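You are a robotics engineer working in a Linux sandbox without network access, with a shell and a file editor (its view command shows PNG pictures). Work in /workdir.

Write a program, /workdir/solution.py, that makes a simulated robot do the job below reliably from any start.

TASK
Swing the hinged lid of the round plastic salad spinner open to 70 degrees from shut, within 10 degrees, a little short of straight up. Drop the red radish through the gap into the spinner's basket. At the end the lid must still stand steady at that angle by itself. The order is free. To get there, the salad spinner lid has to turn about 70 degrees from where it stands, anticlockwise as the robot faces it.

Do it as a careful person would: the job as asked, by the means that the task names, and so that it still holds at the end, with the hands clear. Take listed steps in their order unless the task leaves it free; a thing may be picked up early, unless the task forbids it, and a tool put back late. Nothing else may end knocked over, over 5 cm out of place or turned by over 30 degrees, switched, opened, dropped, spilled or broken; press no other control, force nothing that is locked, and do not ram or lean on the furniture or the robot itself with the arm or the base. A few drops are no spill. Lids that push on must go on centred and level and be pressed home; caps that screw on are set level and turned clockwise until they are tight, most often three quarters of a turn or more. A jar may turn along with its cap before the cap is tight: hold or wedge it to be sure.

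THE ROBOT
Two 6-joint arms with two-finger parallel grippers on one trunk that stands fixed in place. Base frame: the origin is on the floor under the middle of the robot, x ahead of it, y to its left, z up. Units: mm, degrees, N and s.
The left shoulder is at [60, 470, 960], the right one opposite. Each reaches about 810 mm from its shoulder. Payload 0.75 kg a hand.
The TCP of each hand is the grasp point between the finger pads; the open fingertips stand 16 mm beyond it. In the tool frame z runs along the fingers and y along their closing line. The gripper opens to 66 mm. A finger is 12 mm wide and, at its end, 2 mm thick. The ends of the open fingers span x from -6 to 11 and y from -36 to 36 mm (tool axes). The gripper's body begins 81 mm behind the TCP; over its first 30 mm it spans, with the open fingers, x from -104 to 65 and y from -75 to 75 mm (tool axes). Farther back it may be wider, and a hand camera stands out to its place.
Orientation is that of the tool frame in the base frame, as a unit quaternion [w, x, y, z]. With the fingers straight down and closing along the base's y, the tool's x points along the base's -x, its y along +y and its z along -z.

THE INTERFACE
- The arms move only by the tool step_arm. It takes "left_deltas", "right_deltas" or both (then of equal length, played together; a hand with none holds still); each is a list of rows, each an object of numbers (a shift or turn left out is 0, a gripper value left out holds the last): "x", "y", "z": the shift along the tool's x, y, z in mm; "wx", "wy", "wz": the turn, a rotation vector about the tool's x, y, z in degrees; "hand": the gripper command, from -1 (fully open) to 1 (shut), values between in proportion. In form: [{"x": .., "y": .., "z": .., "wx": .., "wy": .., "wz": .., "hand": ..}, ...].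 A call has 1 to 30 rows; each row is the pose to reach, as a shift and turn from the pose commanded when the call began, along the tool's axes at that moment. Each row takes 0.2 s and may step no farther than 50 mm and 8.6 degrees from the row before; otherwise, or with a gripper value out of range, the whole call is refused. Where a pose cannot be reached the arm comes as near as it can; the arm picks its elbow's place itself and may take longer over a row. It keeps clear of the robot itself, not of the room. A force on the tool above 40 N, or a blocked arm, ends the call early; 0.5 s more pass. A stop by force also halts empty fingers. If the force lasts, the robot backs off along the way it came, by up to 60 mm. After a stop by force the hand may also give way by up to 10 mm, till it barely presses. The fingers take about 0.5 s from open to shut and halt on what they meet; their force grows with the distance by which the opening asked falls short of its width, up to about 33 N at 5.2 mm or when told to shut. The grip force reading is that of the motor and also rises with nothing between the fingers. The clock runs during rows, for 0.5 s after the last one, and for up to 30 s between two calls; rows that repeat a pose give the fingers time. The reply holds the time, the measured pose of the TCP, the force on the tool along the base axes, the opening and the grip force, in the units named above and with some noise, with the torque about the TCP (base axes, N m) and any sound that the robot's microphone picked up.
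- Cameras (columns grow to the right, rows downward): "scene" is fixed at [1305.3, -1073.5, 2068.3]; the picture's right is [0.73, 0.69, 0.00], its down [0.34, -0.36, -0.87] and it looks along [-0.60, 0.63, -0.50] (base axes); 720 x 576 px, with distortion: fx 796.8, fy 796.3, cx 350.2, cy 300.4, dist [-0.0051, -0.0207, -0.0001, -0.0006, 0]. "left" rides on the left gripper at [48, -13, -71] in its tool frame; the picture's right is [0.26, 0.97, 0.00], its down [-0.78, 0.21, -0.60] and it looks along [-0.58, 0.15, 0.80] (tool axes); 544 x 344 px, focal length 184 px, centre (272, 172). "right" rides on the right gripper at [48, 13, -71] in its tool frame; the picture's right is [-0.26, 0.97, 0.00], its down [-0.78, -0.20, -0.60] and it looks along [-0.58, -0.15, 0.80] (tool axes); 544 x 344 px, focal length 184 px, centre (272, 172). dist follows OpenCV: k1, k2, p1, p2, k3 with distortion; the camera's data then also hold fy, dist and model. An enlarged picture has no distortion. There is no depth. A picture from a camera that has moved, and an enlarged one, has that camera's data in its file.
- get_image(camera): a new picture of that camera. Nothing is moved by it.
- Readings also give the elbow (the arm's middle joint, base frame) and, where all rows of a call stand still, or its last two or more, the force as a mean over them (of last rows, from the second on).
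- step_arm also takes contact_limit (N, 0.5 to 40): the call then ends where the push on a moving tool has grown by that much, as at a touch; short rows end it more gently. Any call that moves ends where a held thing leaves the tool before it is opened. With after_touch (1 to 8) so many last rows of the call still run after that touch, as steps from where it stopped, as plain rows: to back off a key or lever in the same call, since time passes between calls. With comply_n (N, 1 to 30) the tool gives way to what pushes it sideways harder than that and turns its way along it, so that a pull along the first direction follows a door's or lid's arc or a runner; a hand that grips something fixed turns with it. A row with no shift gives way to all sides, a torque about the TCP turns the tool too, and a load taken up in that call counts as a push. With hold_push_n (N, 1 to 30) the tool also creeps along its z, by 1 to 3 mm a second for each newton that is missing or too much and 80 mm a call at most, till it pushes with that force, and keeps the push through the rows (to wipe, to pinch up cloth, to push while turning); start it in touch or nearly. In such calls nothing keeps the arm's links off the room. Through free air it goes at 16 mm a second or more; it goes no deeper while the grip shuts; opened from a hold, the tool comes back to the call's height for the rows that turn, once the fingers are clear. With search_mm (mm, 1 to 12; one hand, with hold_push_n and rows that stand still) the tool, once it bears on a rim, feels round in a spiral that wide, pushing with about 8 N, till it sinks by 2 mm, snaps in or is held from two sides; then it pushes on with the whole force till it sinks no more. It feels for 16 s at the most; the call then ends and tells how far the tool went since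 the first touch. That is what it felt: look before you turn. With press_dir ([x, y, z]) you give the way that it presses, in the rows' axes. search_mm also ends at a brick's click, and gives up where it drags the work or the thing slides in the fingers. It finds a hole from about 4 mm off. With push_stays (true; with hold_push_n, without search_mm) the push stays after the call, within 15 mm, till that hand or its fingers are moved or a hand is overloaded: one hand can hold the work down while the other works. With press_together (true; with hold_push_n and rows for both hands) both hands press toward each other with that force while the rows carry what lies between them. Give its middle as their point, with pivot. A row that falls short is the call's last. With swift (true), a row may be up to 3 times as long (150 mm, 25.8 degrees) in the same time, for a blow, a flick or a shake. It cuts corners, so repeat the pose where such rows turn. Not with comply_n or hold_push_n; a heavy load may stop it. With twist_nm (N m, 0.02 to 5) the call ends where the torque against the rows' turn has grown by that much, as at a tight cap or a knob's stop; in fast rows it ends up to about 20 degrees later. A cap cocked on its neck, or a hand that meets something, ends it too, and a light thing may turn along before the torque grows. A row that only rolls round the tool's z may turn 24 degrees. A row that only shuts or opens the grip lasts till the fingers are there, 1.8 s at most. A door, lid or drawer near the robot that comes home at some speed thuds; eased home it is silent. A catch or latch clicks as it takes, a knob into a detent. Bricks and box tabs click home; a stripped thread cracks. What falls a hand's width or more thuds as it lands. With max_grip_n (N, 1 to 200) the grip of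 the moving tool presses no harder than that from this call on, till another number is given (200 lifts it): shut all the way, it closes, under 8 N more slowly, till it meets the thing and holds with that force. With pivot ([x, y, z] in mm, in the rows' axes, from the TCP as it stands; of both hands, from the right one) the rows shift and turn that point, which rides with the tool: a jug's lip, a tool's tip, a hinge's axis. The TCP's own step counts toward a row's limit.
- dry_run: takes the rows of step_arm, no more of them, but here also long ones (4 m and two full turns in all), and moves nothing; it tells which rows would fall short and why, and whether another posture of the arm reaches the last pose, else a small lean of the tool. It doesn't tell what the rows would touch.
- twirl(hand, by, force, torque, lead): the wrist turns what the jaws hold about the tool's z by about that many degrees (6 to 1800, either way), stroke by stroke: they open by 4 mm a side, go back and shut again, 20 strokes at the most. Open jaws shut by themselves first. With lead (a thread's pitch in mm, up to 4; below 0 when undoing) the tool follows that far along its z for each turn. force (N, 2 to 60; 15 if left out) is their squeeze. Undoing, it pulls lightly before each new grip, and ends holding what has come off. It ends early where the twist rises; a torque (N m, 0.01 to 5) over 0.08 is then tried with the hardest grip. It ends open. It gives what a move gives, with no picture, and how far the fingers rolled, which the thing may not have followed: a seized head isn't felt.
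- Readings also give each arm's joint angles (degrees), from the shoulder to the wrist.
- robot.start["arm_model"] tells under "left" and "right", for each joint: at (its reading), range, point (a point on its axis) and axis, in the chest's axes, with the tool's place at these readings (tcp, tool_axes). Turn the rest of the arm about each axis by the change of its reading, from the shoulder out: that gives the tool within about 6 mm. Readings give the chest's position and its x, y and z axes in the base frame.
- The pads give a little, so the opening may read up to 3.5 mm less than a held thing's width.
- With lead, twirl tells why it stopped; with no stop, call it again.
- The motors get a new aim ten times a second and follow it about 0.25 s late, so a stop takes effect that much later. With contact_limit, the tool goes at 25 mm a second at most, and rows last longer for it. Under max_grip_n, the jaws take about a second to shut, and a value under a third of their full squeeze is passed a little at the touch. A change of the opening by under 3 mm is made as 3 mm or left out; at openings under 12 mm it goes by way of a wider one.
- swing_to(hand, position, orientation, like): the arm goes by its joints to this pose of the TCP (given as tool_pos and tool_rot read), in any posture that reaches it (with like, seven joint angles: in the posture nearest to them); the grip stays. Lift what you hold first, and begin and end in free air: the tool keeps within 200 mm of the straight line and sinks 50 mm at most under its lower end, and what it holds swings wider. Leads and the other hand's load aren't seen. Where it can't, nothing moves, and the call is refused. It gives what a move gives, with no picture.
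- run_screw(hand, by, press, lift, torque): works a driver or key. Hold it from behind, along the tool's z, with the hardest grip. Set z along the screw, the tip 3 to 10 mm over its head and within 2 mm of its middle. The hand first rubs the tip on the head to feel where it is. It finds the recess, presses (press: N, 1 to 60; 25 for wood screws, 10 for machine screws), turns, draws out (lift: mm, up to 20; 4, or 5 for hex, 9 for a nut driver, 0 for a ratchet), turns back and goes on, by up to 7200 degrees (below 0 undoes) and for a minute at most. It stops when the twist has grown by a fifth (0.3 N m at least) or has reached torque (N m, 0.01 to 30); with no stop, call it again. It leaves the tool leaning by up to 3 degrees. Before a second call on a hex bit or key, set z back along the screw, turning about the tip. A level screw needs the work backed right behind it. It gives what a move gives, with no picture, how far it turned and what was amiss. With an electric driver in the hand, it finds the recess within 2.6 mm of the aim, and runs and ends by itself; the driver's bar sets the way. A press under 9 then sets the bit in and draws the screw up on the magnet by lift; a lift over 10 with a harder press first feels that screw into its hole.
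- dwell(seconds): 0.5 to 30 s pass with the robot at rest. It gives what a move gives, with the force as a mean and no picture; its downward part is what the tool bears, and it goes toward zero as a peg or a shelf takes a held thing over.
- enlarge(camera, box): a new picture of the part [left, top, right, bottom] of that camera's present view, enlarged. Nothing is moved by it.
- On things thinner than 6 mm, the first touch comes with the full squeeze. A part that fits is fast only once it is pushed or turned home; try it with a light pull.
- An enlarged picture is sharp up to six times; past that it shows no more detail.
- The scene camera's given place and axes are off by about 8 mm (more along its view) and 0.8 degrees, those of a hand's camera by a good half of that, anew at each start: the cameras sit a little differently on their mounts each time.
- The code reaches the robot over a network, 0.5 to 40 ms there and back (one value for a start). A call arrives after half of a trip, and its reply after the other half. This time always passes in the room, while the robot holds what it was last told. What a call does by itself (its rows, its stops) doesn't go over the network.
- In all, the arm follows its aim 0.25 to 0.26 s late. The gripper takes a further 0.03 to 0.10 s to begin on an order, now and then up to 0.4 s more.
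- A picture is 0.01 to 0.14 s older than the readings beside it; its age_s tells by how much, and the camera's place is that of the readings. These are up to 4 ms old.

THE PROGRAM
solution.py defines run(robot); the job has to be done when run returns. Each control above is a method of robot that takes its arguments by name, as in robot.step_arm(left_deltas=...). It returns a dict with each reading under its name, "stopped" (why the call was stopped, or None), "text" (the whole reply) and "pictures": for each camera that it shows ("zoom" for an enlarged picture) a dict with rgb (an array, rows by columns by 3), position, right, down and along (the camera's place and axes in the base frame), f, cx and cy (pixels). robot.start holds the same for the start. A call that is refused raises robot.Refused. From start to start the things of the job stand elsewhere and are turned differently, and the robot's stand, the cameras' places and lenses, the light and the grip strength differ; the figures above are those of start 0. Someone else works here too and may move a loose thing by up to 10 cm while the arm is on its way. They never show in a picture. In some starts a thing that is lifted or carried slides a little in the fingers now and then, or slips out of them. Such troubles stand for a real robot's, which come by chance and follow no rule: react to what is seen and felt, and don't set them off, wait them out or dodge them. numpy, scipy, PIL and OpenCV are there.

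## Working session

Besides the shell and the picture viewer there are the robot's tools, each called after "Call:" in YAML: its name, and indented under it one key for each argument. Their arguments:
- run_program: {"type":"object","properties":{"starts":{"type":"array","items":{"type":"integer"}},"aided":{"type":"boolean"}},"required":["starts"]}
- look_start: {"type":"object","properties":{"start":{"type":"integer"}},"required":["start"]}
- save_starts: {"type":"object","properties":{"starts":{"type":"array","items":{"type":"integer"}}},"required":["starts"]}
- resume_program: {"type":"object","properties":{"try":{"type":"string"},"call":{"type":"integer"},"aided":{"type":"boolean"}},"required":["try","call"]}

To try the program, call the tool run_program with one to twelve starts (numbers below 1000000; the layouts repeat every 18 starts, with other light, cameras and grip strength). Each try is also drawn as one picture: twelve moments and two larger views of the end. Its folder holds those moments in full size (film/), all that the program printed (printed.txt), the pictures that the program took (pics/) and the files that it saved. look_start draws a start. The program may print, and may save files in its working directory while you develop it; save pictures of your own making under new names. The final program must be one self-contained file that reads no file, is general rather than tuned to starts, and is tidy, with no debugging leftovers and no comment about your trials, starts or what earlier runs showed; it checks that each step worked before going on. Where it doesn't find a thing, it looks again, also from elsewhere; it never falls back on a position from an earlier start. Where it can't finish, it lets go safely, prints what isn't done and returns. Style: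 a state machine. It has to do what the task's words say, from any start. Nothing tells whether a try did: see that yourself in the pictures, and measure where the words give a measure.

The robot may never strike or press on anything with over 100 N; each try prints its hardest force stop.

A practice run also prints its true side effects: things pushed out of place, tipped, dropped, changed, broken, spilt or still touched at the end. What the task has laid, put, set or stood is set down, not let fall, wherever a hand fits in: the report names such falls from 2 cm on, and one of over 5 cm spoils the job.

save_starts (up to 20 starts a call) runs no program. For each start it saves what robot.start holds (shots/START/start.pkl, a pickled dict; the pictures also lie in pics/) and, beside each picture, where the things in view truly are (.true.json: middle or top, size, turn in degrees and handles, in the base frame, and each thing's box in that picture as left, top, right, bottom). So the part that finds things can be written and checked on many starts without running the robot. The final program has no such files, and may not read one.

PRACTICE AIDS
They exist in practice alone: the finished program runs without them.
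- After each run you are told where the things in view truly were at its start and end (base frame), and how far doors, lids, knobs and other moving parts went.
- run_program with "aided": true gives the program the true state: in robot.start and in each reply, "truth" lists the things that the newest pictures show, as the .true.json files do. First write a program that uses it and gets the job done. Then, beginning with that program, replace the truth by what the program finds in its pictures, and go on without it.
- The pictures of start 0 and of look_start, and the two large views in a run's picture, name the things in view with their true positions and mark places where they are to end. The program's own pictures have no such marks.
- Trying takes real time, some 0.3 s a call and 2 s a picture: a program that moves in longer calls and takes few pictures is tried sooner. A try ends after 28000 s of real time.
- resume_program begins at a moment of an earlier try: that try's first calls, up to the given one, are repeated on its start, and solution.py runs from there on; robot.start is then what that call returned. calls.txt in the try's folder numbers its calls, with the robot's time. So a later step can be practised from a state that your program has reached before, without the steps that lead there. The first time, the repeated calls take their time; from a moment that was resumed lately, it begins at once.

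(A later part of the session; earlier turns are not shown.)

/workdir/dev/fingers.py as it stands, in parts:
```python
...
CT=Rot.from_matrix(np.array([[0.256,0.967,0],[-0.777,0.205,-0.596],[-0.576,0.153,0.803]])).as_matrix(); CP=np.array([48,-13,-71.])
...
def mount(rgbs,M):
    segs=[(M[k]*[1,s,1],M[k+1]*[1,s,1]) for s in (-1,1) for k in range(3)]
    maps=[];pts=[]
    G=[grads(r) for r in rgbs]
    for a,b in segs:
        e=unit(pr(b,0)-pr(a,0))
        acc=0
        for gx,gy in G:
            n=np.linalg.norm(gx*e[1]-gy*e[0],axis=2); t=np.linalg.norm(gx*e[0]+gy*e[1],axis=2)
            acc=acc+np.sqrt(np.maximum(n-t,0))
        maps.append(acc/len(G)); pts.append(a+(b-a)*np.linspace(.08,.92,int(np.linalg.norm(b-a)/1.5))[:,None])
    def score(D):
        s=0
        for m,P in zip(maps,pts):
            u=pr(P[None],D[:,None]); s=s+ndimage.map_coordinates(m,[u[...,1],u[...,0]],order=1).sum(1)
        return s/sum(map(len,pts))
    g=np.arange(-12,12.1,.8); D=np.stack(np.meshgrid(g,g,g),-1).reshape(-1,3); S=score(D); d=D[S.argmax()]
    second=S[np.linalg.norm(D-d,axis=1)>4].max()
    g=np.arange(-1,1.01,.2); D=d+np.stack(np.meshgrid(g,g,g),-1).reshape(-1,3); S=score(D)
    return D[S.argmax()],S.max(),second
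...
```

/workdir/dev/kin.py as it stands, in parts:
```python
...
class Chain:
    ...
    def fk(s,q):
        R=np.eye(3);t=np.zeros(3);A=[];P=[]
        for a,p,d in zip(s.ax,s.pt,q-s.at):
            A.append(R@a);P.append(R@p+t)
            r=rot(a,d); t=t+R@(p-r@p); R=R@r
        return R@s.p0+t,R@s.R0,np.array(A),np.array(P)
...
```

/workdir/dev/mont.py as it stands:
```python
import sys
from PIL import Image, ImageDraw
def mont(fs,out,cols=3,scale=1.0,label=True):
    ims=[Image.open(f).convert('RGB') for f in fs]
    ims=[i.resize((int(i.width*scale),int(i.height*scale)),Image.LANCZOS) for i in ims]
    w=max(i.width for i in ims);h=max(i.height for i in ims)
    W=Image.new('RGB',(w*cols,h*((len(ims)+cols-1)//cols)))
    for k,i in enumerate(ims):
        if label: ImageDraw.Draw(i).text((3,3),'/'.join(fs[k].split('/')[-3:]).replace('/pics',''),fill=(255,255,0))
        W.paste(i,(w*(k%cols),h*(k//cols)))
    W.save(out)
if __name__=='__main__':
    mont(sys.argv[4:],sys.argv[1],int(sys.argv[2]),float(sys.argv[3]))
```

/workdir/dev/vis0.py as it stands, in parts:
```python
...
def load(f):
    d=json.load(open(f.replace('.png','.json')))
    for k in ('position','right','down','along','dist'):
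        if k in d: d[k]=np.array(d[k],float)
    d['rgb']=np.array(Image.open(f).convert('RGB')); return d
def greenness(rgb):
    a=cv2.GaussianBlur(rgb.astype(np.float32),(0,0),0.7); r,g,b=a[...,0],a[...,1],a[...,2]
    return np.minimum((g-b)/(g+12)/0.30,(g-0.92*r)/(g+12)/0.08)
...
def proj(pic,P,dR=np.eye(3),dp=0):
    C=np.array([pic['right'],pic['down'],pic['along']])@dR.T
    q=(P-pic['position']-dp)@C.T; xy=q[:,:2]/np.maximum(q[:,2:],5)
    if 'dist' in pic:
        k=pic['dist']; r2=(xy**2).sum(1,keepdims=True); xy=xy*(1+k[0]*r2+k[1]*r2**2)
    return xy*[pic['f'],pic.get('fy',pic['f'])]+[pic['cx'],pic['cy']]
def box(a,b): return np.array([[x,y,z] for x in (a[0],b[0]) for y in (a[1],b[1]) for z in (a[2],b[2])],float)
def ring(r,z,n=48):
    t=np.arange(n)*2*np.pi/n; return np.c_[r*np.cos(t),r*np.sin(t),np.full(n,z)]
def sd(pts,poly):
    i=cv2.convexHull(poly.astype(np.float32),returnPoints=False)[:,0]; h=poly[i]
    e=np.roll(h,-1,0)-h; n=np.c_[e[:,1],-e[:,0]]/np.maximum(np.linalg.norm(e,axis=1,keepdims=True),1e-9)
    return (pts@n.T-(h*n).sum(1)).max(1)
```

```bash
cd /workdir/dev && cat > lidfit.py <<'EOF'
from vis0 import *
from scipy import ndimage
from fingers import mount,M as FM,CT,CP
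import glob
np.set_printoptions(suppress=True,precision=1,linewidth=160)
def chroma(c):
    l=np.log(c+8.); return 3*l[...,1]-2*l[...,0]-l[...,2]
def parts(g):
    return [np.r_[ring(g[0],g[2]),ring(g[0],g[3]),ring(g[1],1046)],box([-g[4],-g[5],g[6]],[g[4],-110,g[7]]),box([-g[8],110,g[10]],[g[8],g[9],g[11]]),box([-g[12],112,g[14]],[g[12],g[13],g[15]])]
def silhouette(U,shape):
    out=[]
    for k,u in enumerate(U):
        h=cv2.convexHull(u.astype(np.float32),returnPoints=False)[:,0]
        for a,b in zip(h,np.roll(h,-1)):
            e=u[b]-u[a];L=np.linalg.norm(e)
            if L<1: continue
            n=int(min(max(1,L/(5 if k==0 else 2.5)),12))
            for t in (np.arange(n)+.5)/n: out.append((k,a,b,t,*(u[a]+t*e),e[1]/L,-e[0]/L))
    o=np.array(out); ok=(o[:,4]>4)&(o[:,5]>4)&(o[:,4]<shape[1]-5)&(o[:,5]<shape[0]-5)
    for k,u in enumerate(U): ok&=(o[:,0]==k)|(sd(o[:,4:6],u)>2)
    return o[ok]
def search(img,u,n,reach):
    t=np.arange(-reach-3,reach+3.1,.5); P=u[:,None]+n[:,None]*t[None,:,None]
    c=cv2.remap(img,P[...,0].astype(np.float32),P[...,1].astype(np.float32),cv2.INTER_LINEAR,borderMode=cv2.BORDER_REPLICATE)
    F=chroma(c); drop=F[:,:-12]-F[:,12:]; step=np.linalg.norm(c[:,7:-5]-c[:,5:-7],axis=2)
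    s=np.sqrt(step)*np.clip(drop,0,.6)*(F[:,:-12]>.15)*(F[:,12:]<.65); i=s.argmax(1); r=np.arange(len(i))
    return u+n*t[6:-6][i][:,None],s[r,i]>.5
def cam(pic,x): return dict(dR=Rot.from_rotvec(np.radians(x[:3])).as_matrix(),dp=x[3:])
def match(pic,c,g,x,reach):
    Pp=parts(g); U=[proj(pic,p+c,**cam(pic,x)) for p in Pp]; o=silhouette(U,pic['rgb'].shape)
    u,ok=search(pic['img'],o[:,4:6],o[:,6:8],reach); o=o[ok]; off=np.r_[0,np.cumsum([len(p) for p in Pp])][o[:,0].astype(int)]
    return off+o[:,1].astype(int),off+o[:,2].astype(int),o[:,3:4],u[ok],o[:,6:8]
def resid(pic,c,g,x,m):
    V=np.vstack(parts(g)); U=proj(pic,V+c,**cam(pic,x)); a,b,t,u,n=m
    return ((U[a]*(1-t)+U[b]*t-u)*n).sum(1)
g0=np.array([118,113,1031,1041, 18,143,1033,1043, 18,133,1031,1042, 24,136,1010,1025.])
items=[]
for run,c in (('003_start0',(530,200)),('006_start1',(530,150)),('006_start5',(580,150)),('006_start12',(530,200))):
  for side in ('left','right'):
    fs=sorted(glob.glob(f'/workdir/runs/{run}/pics/*{side}.png')); ps=[load(f) for f in fs]
    mir=np.array([1,1 if side=='left' else -1,1])
    if run[:3]=='003': fs=fs[:4];ps=ps[:4]
    d=mount([p['rgb'] if side=='left' else p['rgb'][:,::-1] for p in ps],FM)[0]*mir
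    C=CT*mir*np.array([[mir[1]],[1],[1]])
    for f,p in list(zip(fs,ps))[1:]:
        R=np.array([p['right'],p['down'],p['along']]).T@C; p['position']=p['position']+R@d; p['arm']=R@(-CP*mir-d)
        if (greenness(p['rgb'])>1).sum()>3000: items.append((f[14:],p,np.array([*c,0.]),[5,5,5,12,12,12]))
items.append(('zoom',load('/workdir/runs/003_start0/pics/001_zoom.png'),np.array([530,200,0.]),[.5,.5,.5,7,7,7]))
for s in (5,9,12,13,16,17,6,14,23,27,30):
    t=json.load(open(f'/workdir/shots/{s}/pics/000_scene.true.json'))['things'][0]['centre']
    items.append((str(s),load(f'/workdir/shots/{s}/pics/000_scene.png'),np.array([*t[:2],0.]),[.5,.5,.5,7,7,7]))
X=[];keep=[]
for it in items:
    name,p,c,sg=it; p['img']=cv2.GaussianBlur(p['rgb'].astype(np.float32),(0,0),.6); x=np.zeros(6)
    for reach in ((60,) if name=='zoom' else ())+(30,20,12,6,4,3,3):
        m=match(p,c,g0,x,reach)
        if len(m[0])<20: break
        x=least_squares(lambda x:np.r_[np.arcsinh(resid(p,c,g0,x,m)/(reach/4))/2,x/sg],x).x
    else:
        if np.median(np.abs(resid(p,c,g0,x,m)))<1.2: X.append(x);keep.append(it)
items=keep;g=g0.copy();X=np.array(X)
for reach in (5,4,3,2):
    Ms=[match(p,c,g,x,reach) for (n,p,c,sg),x in zip(items,X)]
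    def res(v):
        return np.r_[np.concatenate([np.r_[np.arcsinh(resid(p,c,v[:16],x,m)/.7)/2,x/sg] for (n,p,c,sg),x,m in zip(items,v[16:].reshape(-1,6),Ms)]),(v[:16]-g0)/5,(v[0]-118)*5]
    v=least_squares(res,np.r_[g,X.ravel()],max_nfev=6).x; g=v[:16];X=v[16:].reshape(-1,6); print(g)
fs=[]
for i,((n,p,c,sg),x,m) in enumerate(zip(items,X,Ms)):
    e=x[3:]+(cam(p,x)['dR']-np.eye(3))@p['arm'] if 'arm' in p else x[3:]
    print(n,'E',x[:3],'e',e,len(m[0]),np.median(np.abs(resid(p,c,g,x,m))).round(2))
    im=p['rgb'].copy()
    for q in parts(g): cv2.polylines(im,[cv2.convexHull((proj(p,q+c,**cam(p,x))*16).astype(np.int32))],True,(255,0,0),1,cv2.LINE_AA,4)
    Image.fromarray(im[:344]).save(f'/tmp/o{i}.png');fs.append(f'/tmp/o{i}.png')
from mont import mont; mont(fs[:12],'/workdir/v/a.png',4,.9)
EOF
sed -i 's/^r=least_squares(res,\(.*\)); print(r.x,np.abs(r.fun).max()); M=model(r.x\[:7\]); print(M)/r=least_squares(res,\1); M=model(r.x[:7])/; s/g=np.arange(-12,12.1,.8)/g=np.arange(-16,16.1,1)/' fingers.py; time python3 lidfit.py
```

```text
[ 117.6  112.7 1035.2 1041.2   17.4  140.6 1034.2 1042.3   15.7  132.5 1031.8 1040.9   19.4  134.8 1001.5 1023.4]
[ 117.6  112.8 1035.3 1041.1   17.4  140.6 1034.3 1042.4   15.6  132.6 1031.9 1040.6   19.1  134.9 1000.6 1025.7]
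[ 117.6  112.5 1035.1 1041.    17.3  140.7 1034.  1042.1   15.7  132.5 1032.1 1040.6   19.1  134.9 1000.5 1025.4]
[ 117.6  112.7 1035.3 1041.1   17.4  140.7 1034.3 1042.3   15.8  132.6 1032.1 1040.6   19.1  134.9 1000.8 1025.6]
003_start0/pics/005_left.png E [ 2.3 -2.2 -0.4] e [ 0.1 -2.4 -0.5] 100 0.08
003_start0/pics/009_left.png E [ 2.5 -2.6 -0.8] e [-0.2 -2.7 -2.2] 123 0.42
003_start0/pics/012_left.png E [ 2.2 -2.7 -1.9] e [-2.9 -4.8  4. ] 100 0.06
006_start1/pics/007_left.png E [-1.1  0.4  2.6] e [-2.1  1.8 -0.8] 52 0.11
006_start1/pics/017_left.png E [-1.2 -0.   2.9] e [-2.8  0.4 -3.3] 55 0.07
006_start1/pics/025_left.png E [-1.8  0.3  2.9] e [-1.4 -0.9 -2.6] 83 0.19
006_start1/pics/037_left.png E [-2.4 -0.   1.7] e [-1.8  0.1 -3. ] 71 0.08
006_start1/pics/049_left.png E [-2.9  0.3 -0.3] e [-0.4  3.7 -1.9] 72 0.12
006_start1/pics/078_right.png E [ 1.8 -2.8  1.9] e [-2.   6.8 -0.6] 64 0.39
006_start5/pics/007_left.png E [0.7 2.6 1. ] e [-1.7  2.8 -3.9] 66 0.12
006_start5/pics/017_left.png E [0.5 2.6 0.8] e [-1.8  4.3 -4.6] 66 0.34
006_start5/pics/027_left.png E [1.  2.7 1.1] e [-4.1  1.  -0.8] 67 0.42
006_start5/pics/038_left.png E [0.3 2.2 2. ] e [ 5.7  8.8 -8.6] 71 0.44
006_start5/pics/049_left.png E [-0.5  1.8 -0.1] e [-1.9 17.1 -2.8] 84 0.54
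006_start12/pics/007_left.png E [-3.   3.2 -1.4] e [-5.8  0.1 -3.1] 71 0.18
006_start12/pics/018_left.png E [-2.3  3.9 -1.4] e [-2.6  4.9 -2.9] 95 0.32
006_start12/pics/030_left.png E [-1.4  4.9 -0.1] e [ 2.   7.1 -9.2] 83 0.07
006_start12/pics/042_left.png E [-1.1  4.6  1.6] e [  4.8  13.2 -12.5] 83 0.4
006_start12/pics/054_left.png E [-0.6  8.3  3.4] e [ 21.6 -17.4  -0.1] 45 0.85
zoom E [ 0.   0.3 -0. ] e [1.7 4.8 2.2] 238 0.43
5 E [ 0.  -0.3  0.6] e [-10.2  10.4   8.4] 110 0.27
9 E [ 0.3 -0.1  0. ] e [-6.   6.3  4.4] 94 0.43
12 E [-0.1 -0.3 -0.6] e [-0.1  2.  -2.8] 94 0.09
13 E [-0.1  0.4  0.1] e [-2.6 -3.2  5.9] 118 0.05
16 E [ 0.3  0.1 -1. ] e [-6.  13.1 -5.4] 95 0.45
17 E [-0.4  0.6  0.1] e [ 0.4 -1.  -1.7] 77 0.13
6 E [-0.4  0.1  0.1] e [ 4.3 -3.3  3. ] 84 0.03
14 E [0.7 0.3 0. ] e [10.3  3.9 12.2] 89 0.45
23 E [ 0.  -0.1  0.1] e [ 0.8 -0.2  0.4] 48 0.05
27 E [-0.3 -0.2 -0. ] e [  8.1 -10.7   1.4] 71 0.45
30 E [ 0.3  0.2 -0.2] e [ 1.3 -2.5  3.6] 66 0.44
real	0m34.478s
user	0m38.324s
sys	0m0.488s
```

```bash
cd /workdir/dev && cat > fric3.py <<'EOF'
from kin import *
import pickle
from scipy.optimize import least_squares
np.set_printoptions(suppress=True,precision=2,linewidth=160)
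for s in (1,5,12):
    D=pickle.load(open(f'/workdir/runs/006_start{s}/log.pkl','rb'))
    for sd in ('left','right'):
        ch=Chain(D['start'],sd); seq=[];prev=ch.at
        for e in D['log']:
            if e['side']!=sd: continue
            q=np.delete(e['r'][sd+'_joint angles'],2); p,R,A,P=ch.fk(q)
            seq.append((prev,np.array(e['qs']),q,np.hypot(*(P[4]-P[1])[:2])/500)); prev=q
        out=[]
        for j in (0,1,2,4):
            def res(v):
                r=[]
                for q0,qs,q,g in seq:
                    x=q0[j]; g_=g-1 if j==1 else 0
                    for c in qs[:,j]: x=np.clip(x,c+v[0]+v[2]*g_,c+v[1]+v[3]*g_)
                    r.append(x-q[j])
                return np.r_[r,v[2:]*.01]
            f=least_squares(res,[-.3,1 if j!=1 else 2,0,0],loss='soft_l1',f_scale=.2); out.append(f'{f.x if j==1 else f.x[:2]}({np.std(f.fun):.2f})')
            if j==1 and s==5 and sd=='left':
                for (q0,qs,q,g),r in zip(seq,f.fun):
                    if q[1]-q0[1]<-.3: print('   ',len(qs),round(g,2),(q-q0)[:3],round(q[1]-qs[-1,1],2),round(r,2))
        print(s,sd,*out)
EOF
python3 fric3.py
```

```text
1 left [0.09 0.42](0.15) [0.43 2.62 1.83 3.12](0.20) [-0.64  0.36](0.44) [-0.11  0.53](0.28)
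1 right [0.14 0.55](0.14) [0.36 2.65 1.36 2.7 ](0.15) [-0.32  0.67](0.27) [-0.08  0.44](0.23)
    3 0.51 [ 1.3 -2.   6.2] 1.12 -0.13
    3 0.52 [-3.9 -0.4  0.3] 1.36 -0.34
    2 0.53 [ 6.2 -2.1  8.6] 1.3 -0.24
    3 0.51 [-2.4 -1.  -0.8] 0.86 0.14
    2 0.48 [-0.1 -2.   1.2] 0.93 -0.01
    2 0.49 [-3.8 -0.5  0.6] 0.79 0.14
    1 1.05 [ 0.7 -4.2 10.1] 2.51 0.18
    1 1.03 [-0.3 -0.8 -1.5] 2.5 0.16
    11 1.06 [ 3.8 -4.1 25. ] 2.74 0.0
    3 1.02 [-1.4 -5.  10.2] 2.55 0.07
    1 1.06 [-0.5 -1.   5.6] 2.94 -0.2
    10 0.91 [ -6.  -14.9  -2. ] 2.07 0.06
    1 1.0 [-1.6 -2.4  4. ] 2.94 -0.4
    2 0.99 [-1.7 -0.4  2. ] 2.68 -0.16
    16 0.44 [-42.  -49.9  19.8] 0.34 0.44
5 left [0.38 0.27](0.25) [0.34 2.55 1.93 3.17](0.25) [-0.6   0.58](0.49) [-0.26  0.48](0.25)
5 right [0.02 0.48](0.14) [1.15 3.15 7.1  6.43](0.24) [-0.67  0.65](0.59) [-0.07  0.7 ](0.32)
12 left [0.22 0.13](0.22) [0.23 2.65 0.83 3.28](0.16) [-0.76  0.35](0.35) [0.03 0.6 ](0.24)
12 right [0.02 0.26](0.12) [0.15 2.69 1.36 3.31](0.17) [-0.58  0.34](0.35) [-0.03  0.71](0.27)
```

```bash
mkdir -p /workdir/dev/src && cd /workdir/dev/src && cat > a_head.py <<'EOF'
"""Swing the salad spinner's lid open to 70 degrees and drop the radish into its basket.

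Lengths are in mm and angles in degrees, in the robot's base frame unless said otherwise.
"""
import itertools
from dataclasses import dataclass, replace

import cv2
import numpy as np
from scipy import ndimage
from scipy.optimize import least_squares
from scipy.spatial.transform import Rotation

X, Y, Z = np.eye(3)

LID_GOAL = 70.0
RADISH_RADIUS = 14.6
TIP = 16.0          # the fingertips stand this far beyond the TCP
PAD_X = 2.5         # the middle of the finger pads along the tool's x
FULL_OPENING = 66.0


class Trouble(Exception):
    """A step did not work out; the text says what was seen or felt."""


# ---------------------------------------------------------------- geometry

def unit(v):
    v = np.asarray(v, float)
    return v / np.linalg.norm(v, axis=-1, keepdims=True)


def turn(axis, degrees):
    """Rotation matrix (or a stack of them) about a unit axis."""
    a = np.radians(np.asarray(degrees, float))[..., None, None]
    k = np.array([[0, -axis[2], axis[1]], [axis[2], 0, -axis[0]], [-axis[1], axis[0], 0]])
    return np.eye(3) + np.sin(a) * k + (1 - np.cos(a)) * (k @ k)


def from_rotvec(degrees):
    return Rotation.from_rotvec(degrees, degrees=True).as_matrix()


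def to_rotvec(matrix):
    return Rotation.from_matrix(matrix).as_rotvec(degrees=True)


def tool_axes(heading, tilt, roll=0.0):
    """Fingers leaning by tilt from straight down toward heading, then rolled about themselves."""
    return turn(Z, heading) @ turn(Y, -tilt) @ np.diag([-1.0, 1.0, -1.0]) @ turn(Z, roll)


def bearing(v):
    return np.degrees(np.arctan2(v[1], v[0]))


def corners(low, high):
    return np.array(list(itertools.product(*zip(low, high))), float)


def ring(radius, height, count=48):
    a = np.arange(count) * 2 * np.pi / count
    return np.c_[radius * np.cos(a), radius * np.sin(a), np.full(count, height)]


def box_skin(low, high, spacing=12.0):
    """Points on the surface of a box."""
    axes = [np.linspace(a, b, int(np.ceil((b - a) / spacing)) + 1) for a, b in zip(low, high)]
    points = np.array(list(itertools.product(*axes)))
    return points[((points == low) | (points == high)).any(1)]


def beyond(*excess):
    """Signed distance to a solid, from how far a point lies beyond each of its faces."""
    excess = np.array(np.broadcast_arrays(*excess))
    return np.linalg.norm(np.maximum(excess, 0), axis=0) + np.minimum(excess.max(0), 0)


def box_distance(points, low, high):
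    return beyond(*np.moveaxis(np.maximum(np.subtract(low, points), points - high), -1, 0))


# ---------------------------------------------------------------- the spinner and the hand

@dataclass(frozen=True)
class Spinner:
    """Pose of the spinner. Its own frame starts under the bowl, with y from the tab to the hinge."""
    foot: np.ndarray
    yaw: float = 0.0
    angle: float = 0.0

    RADIUS = 118.0
    RIM = 121.0
    TOP = 136.0
    FLOOR = 14.0
    HINGE = np.array([0.0, 127.0, 126.0])
    TAB = ((-17.5, -141.0, 124.0), (17.5, -110.0, 132.0))
    LID_BLOCK = ((-16.0, 110.0, 122.0), (16.0, 132.5, 130.5))
    BOWL_BLOCK = ((-19.0, 112.0, 91.0), (19.0, 135.0, 115.5))

    @property
    def axes(self):
        return turn(Z, self.yaw)

    @property
    def lid_axes(self):
        return self.axes @ turn(-X, self.angle)

    def on_bowl(self, points):
        return self.foot + np.asarray(points, float) @ self.axes.T

    def on_lid(self, points):
        """Where points of the lid, given as they lie when it is shut, are now."""
        return self.on_bowl(self.HINGE) + (points - self.HINGE) @ self.lid_axes.T

    def green_parts(self):
        """Corners of the convex green parts: disc, tab and the two halves of the hinge."""
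        disc = np.vstack([ring(116.0, 122.0), ring(117.7, 125.0), ring(117.7, 131.0), ring(112.7, self.TOP)])
        return [self.on_lid(disc), self.on_lid(corners(*self.TAB)),
                self.on_lid(corners(*self.LID_BLOCK)), self.on_bowl(corners(*self.BOWL_BLOCK))]

    def distance(self, points, tab=True):
        """Signed distance from points to the bowl with its basket, the lid and the crank."""
        p = (points - self.foot) @ self.axes
        r, z = np.hypot(p[..., 0], p[..., 1]), p[..., 2]
        rise = np.clip(z / self.RIM, 0, 1)
        outer, inner = 100 + 16 * rise, 80 + 22 * rise
        q = self.HINGE + (points - self.on_bowl(self.HINGE)) @ self.lid_axes
        lid_r, lid_z = np.hypot(q[..., 0], q[..., 1]), q[..., 2]
        parts = [beyond(np.maximum(r - outer, inner - r), z - self.RIM),
                 beyond(r - outer, z - self.FLOOR),
                 beyond(lid_r - self.RADIUS, np.maximum(lid_z - self.TOP, self.RIM - lid_z)),
                 beyond(lid_r - 74, np.maximum(lid_z - self.TOP - 62, self.TOP - lid_z)),
                 box_distance(p, (-22, 110, 88), (22, 137, 134))]
        if tab:
            parts.append(box_distance(q, *self.TAB))
        return np.min(parts, axis=0)


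def finger_skin(opening):
    """Points on both fingers, in the tool frame."""
    points = []
    for back in (0, 4, 8, 13, 18, 24, 31, 39, 48, 57, 66):
        inner, outer = opening / 2 + 0.11 * back, opening / 2 + min(2 + 0.42 * back, 26)
        for across, y, side in itertools.product((-1, 0, 1), (inner, outer), (-1, 1)):
            points.append((PAD_X + across * (5 + 0.34 * back), side * y, TIP - back))
    return np.array(points)


def body_skin(side):
    """Points on the gripper's rail, motor, camera housings and wrist, in the tool frame."""
    camera_y = -13 if side == "left" else 13
    boxes = [((-20, -60, -72), (24, 60, -56)), ((-20, -76, -98), (24, 76, -72)),
             ((-42, -30, -135), (32, 30, -98)), ((-112, -24, -140), (-42, 24, -95)),
             ((24, camera_y - 12, -97), (65, camera_y + 12, -68))]
    wrist = [ring(42, z, 12) for z in range(-230, -130, 20)]
    return np.vstack([box_skin(*box, spacing=16) for box in boxes] + wrist)
EOF
cat > b_chain.py <<'EOF'


# ---------------------------------------------------------------- kinematics

class Chain:
    """Waist, shoulder, elbow and three wrist joints of one arm, from the robot's own model."""

    def __init__(self, start, side):
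        model = start["arm_model"][side]
        chest, chest_axes = np.array(start["chest position"]), np.array(start["chest axes"])
        self.used = [i for i, axis in enumerate(model["axis"]) if np.any(axis)]
        self.axis = unit(np.array(model["axis"])[self.used] @ chest_axes)
        self.point = np.array(model["point"])[self.used] @ chest_axes + chest
        self.home = np.array(model["at"])[self.used]
        self.tcp = np.array(model["tcp"]) @ chest_axes + chest
        self.tool = Rotation.from_matrix((np.array(model["tool_axes"]) @ chest_axes).T).as_matrix()
        self.shoulder = self.point[1]
        self.wrist_in_tool = (self.point[4] - self.tcp) @ self.tool
        self.low, self.high = (np.array(model["range"])[self.used] + [6, -6]).T
        # Stay off the stretched elbow and the straight wrist, where the arm stalls.
        self.low[2], self.low[4] = 27.0, 18.0

    def forward(self, joints):
        """TCP, tool axes, elbow and wrist for one set of joint angles or a stack of them."""
        joints = np.asarray(joints, float)
        axes, shift, places = np.eye(3), np.zeros(3), []
        for i, (axis, point) in enumerate(zip(self.axis, self.point)):
            places.append(axes @ point + shift)
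            axes = axes @ turn(axis, joints[..., i] - self.home[i])
            shift = places[-1] - axes @ point
        return axes @ self.tcp + shift, axes @ self.tool, places[2], places[4]

    def inverse(self, tcp, axes):
        """Joint angles for a tool pose, elbow up and wrist bent forward; None if out of range."""
        upper, fore = self.point[2] - self.shoulder, self.point[4] - self.point[2]
        to_wrist = tcp + axes @ self.wrist_in_tool - self.shoulder
        a, b, c = (np.linalg.norm(v) for v in (upper, fore, to_wrist))
        if not abs(a - b) < c < a + b:
            return None
        outward = np.cross(self.axis[1], Z)
        upper_pitch, fore_pitch = (np.degrees(np.arctan2(v[2], v @ outward)) for v in (upper, fore))
        pitch = np.degrees(np.arcsin(to_wrist[2] / c) + np.arccos((a * a + c * c - b * b) / (2 * a * c)))
        bend = np.degrees(np.arccos((c * c - a * a - b * b) / (2 * a * b)))
        change = [(bearing(to_wrist) - bearing(outward)) * self.axis[0][2],
                  upper_pitch - pitch, bend - (upper_pitch - fore_pitch)]
        arm = turn(self.axis[0], change[0]) @ turn(self.axis[1], change[1]) @ turn(self.axis[2], change[2])
        unbend = turn(self.axis[4], self.home[4])
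        basis = np.c_[self.axis[3], self.axis[4], np.cross(self.axis[3], self.axis[4])]
        m = basis.T @ arm.T @ axes @ self.tool.T @ unbend @ basis
        sense = np.sign(self.axis[3] @ unbend.T @ self.axis[5])
        change += [np.degrees(np.arctan2(m[1, 0], -m[2, 0])),
                   np.degrees(np.arccos(np.clip(m[0, 0], -1, 1))) - self.home[4],
                   np.degrees(np.arctan2(m[0, 1], m[0, 2])) * sense]
        joints = self.home + change
        return joints if np.all((joints >= self.low) & (joints <= self.high)) else None
EOF
cd .. && cat > t_hook.py <<'EOF'
exec(open('src/a_head.py').read()+open('src/b_chain.py').read())
import pickle,time
np.set_printoptions(suppress=True,precision=1,linewidth=160)
st=pickle.load(open('/workdir/shots/0/start.pkl','rb'))
for side in ('left','right'):
    ch=Chain(st,side); err=[]
    for i in range(200):
        q=np.random.uniform(ch.low+1,ch.high-1)*[.4,.5,1,1,1,1]; p,R,e,w=ch.forward(q); s=ch.inverse(p,R)
        if s is not None and np.abs(s-q).max()<20: err.append([np.abs(s-q).max(),np.linalg.norm(ch.forward(s)[0]-p)])
    print(len(err),np.max(err,0))
ch=Chain(st,'left'); B=body_skin('left'); print(len(B))
for c in [(530,100),(580,150),(530,150),(530,200)]:
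  sp=Spinner(np.array([*c,910.]))
  for opening in (0,66):
    F=finger_skin(opening); res=[]
    for h,t,r in itertools.product(range(-10,31,5),range(55,101,5),range(-180,180,15)):
        R=tool_axes(h,t,r); tip=np.array([PAD_X,-np.sign(R[2,1])*opening/2,TIP])
        p=np.array([2,-132,115])-R@tip
        P=F@R.T+p; under=(np.abs(P[:,0])<19)&(P[:,1]>-142)&(np.sign(F[:,1])*tip[1]>=0); p[2]+=124-P[under,2].max()
        qs=[ch.inverse(s.on_lid(p),s.lid_axes@R) for s in [replace(sp,angle=a) for a in (-3,35,76)]]
        if any(q is None for q in qs) or np.abs(np.diff(qs,axis=0)).max()>70: continue
        cf=min(sp.distance(sp.on_bowl(F@R.T+p-[0,0,d]),tab=False).min() for d in (0,12)); cb=min(sp.distance(sp.on_bowl(B@R.T+p-[0,0,d])).min() for d in (0,12))
        res.append((min(cf,cb-4),cf,cb,h,t,r,*qs[0],*qs[2][3:]))
    res.sort(reverse=True); print(c,opening); 
    seen=set()
    for x in res:
        k=round(x[5]/60)
        if k not in seen and x[0]>0: seen.add(k); print('   ',np.array(x).round())
EOF
time python3 t_hook.py
```

```text
182 [0.5 0.1]
176 [0.3 0.2]
456
(530, 100) 0
    [   2.    2.    7.    5.  100. -105.   63.   60.   47. -107.   72. -147.  -82.   66. -104.]
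    [  1.   2.   5.   5.  90.  75.  64.  59.  42. -94.  69.  24. -75.  55.  72.]
(530, 100) 66
    [   9.    9.   16.   10.  100. -105.   64.   60.   39. -103.   76. -156.  -76.   67. -109.]
    [  2.  10.   6.  10.  95.  60.  64.  58.  39. -98.  75.  36. -73.  61.  86.]
    [  1.   1.   7.   0.  80. 105.  63.  55.  35. -79.  64. -23. -71.  36.  39.]
(580, 150) 0
    [   8.    8.   17.   10.  100.  -90.   57.   59.   48. -108.   71. -161.  -72.   61. -129.]
    [  7.   7.  13.  10.  70. -60.  57.  57.  34. -69.  69. 140. -29.  34. 169.]
    [   6.    8.   10.   10.   95.   90.   58.   59.   44. -101.   70.   14.  -67.   56.   48.]
    [   6.    6.   10.   10.  100.   60.   57.   61.   45. -107.   71.   48.  -71.   62.   80.]
(580, 150) 66
    [  11.   11.   18.   15.   80. -120.   57.   57.   33.  -80.   73. -157.  -40.   42. -122.]
    [ 10.  10.  15.  15.  95.  60.  58.  58.  40. -98.  74.  37. -61.  57.  74.]
    [   7.    7.   12.   10.  100.  105.   58.   61.   38. -105.   70.   -5.  -69.   59.   33.]
    [  1.   1.  11.   5.  90. -15.  58.  61.  36. -94.  64. 109. -65.  48. 150.]
    [  1.   1.  10.   5.  85. 165.  58.  62.  32. -87.  63. -76. -58.  43. -35.]
(530, 150) 0
    [ 12.  12.  24.  20.  80. -45.  63.  60.  34. -81.  82. 135. -43.  57. 167.]
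    [ 11.  11.  16.  15.  90. 105.  63.  56.  48. -94.  78.  -3. -60.  60.  29.]
    [ 10.  10.  17.  20.  85. -30.  63.  61.  35. -87.  83. 123. -49.  61. 156.]
    [  10.   10.   20.   20.   90. -120.   63.   61.   38.  -92.   83. -143.  -55.   65. -111.]
    [   9.   14.   13.   20.   85. -165.   63.   61.   35.  -87.   83. -102.  -49.   61.  -69.]
    [   9.    9.   18.   15.  100.   60.   62.   59.   50. -105.   81.   48.  -69.   69.   78.]
    [  5.   9.   9.  20.  75. 165.  62.  62.  27. -76.  83. -80. -36.  54. -48.]
(530, 150) 66
    [  11.   11.   22.   20.   70. -120.   61.   55.   29.  -70.   84. -161.  -21.   45. -135.]
    [ 11.  11.  19.  20.  75.  60.  61.  56.  30. -75.  83.  21. -31.  48.  52.]
    [  9.   9.  14.  15.  85.  90.  62.  54.  40. -86.  77.  -0. -50.  51.  36.]
    [   6.    6.   19.   10.  100.  165.   63.   62.   42. -105.   76.  -61.  -72.   67.  -27.]
    [   6.    6.   19.   10.  100.  -15.   63.   61.   43. -105.   76.  119.  -72.   66.  153.]
    [  3.   3.  16.  10.  70. -60.  61.  55.  30. -68.  74. 136. -25.  35. 165.]
(530, 200) 0
    [  16.   16.   23.   30.   75. -150.   60.   57.   38.  -77.   90. -118.  -24.   65. -102.]
    [  16.   16.   23.   30.   75. -165.   60.   58.   37.  -77.   90. -103.  -24.   65.  -88.]
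    [ 15.  15.  27.  30.  60. -60.  58.  58.  28. -62.  92. 143.   0.  60. 152.]
    [ 15.  15.  19.  25.  80.  15.  60.  52.  50. -82.  84.  83. -34.  60.  98.]
    [ 14.  14.  19.  25.  70. 135.  60.  52.  46. -72.  83. -42. -19.  55. -31.]
    [ 14.  14.  18.  25.  80.  45.  60.  52.  50. -82.  84.  53. -34.  60.  69.]
    [ 12.  12.  20.  25.  85. 165.  61.  53.  52. -87.  85. -63. -41.  63. -46.]
(530, 200) 66
    [ 12.  12.  22.  25.  60.  75.  56.  52.  30. -61.  88.   1.  10.  53.   4.]
    [  12.   12.   32.   30.   65. -120.   58.   51.   34.  -67.   91. -158.   -1.   58. -150.]
    [  11.   11.   31.   20.  100.  165.   61.   60.   47. -103.   84.  -60.  -60.   72.  -40.]
    [  11.   11.   31.   20.  100.  -15.   61.   59.   47. -103.   84.  120.  -59.   71.  140.]
    [ 10.  10.  36.  25.  75. -60.  60.  57.  29. -76.  86. 143. -19.  58. 160.]
    [ 10.  10.  18.  20.  60.  90.  56.  49.  35. -60.  82. -14.  12.  48. -14.]
real	0m19.233s
user	0m18.695s
sys	0m0.193s
```

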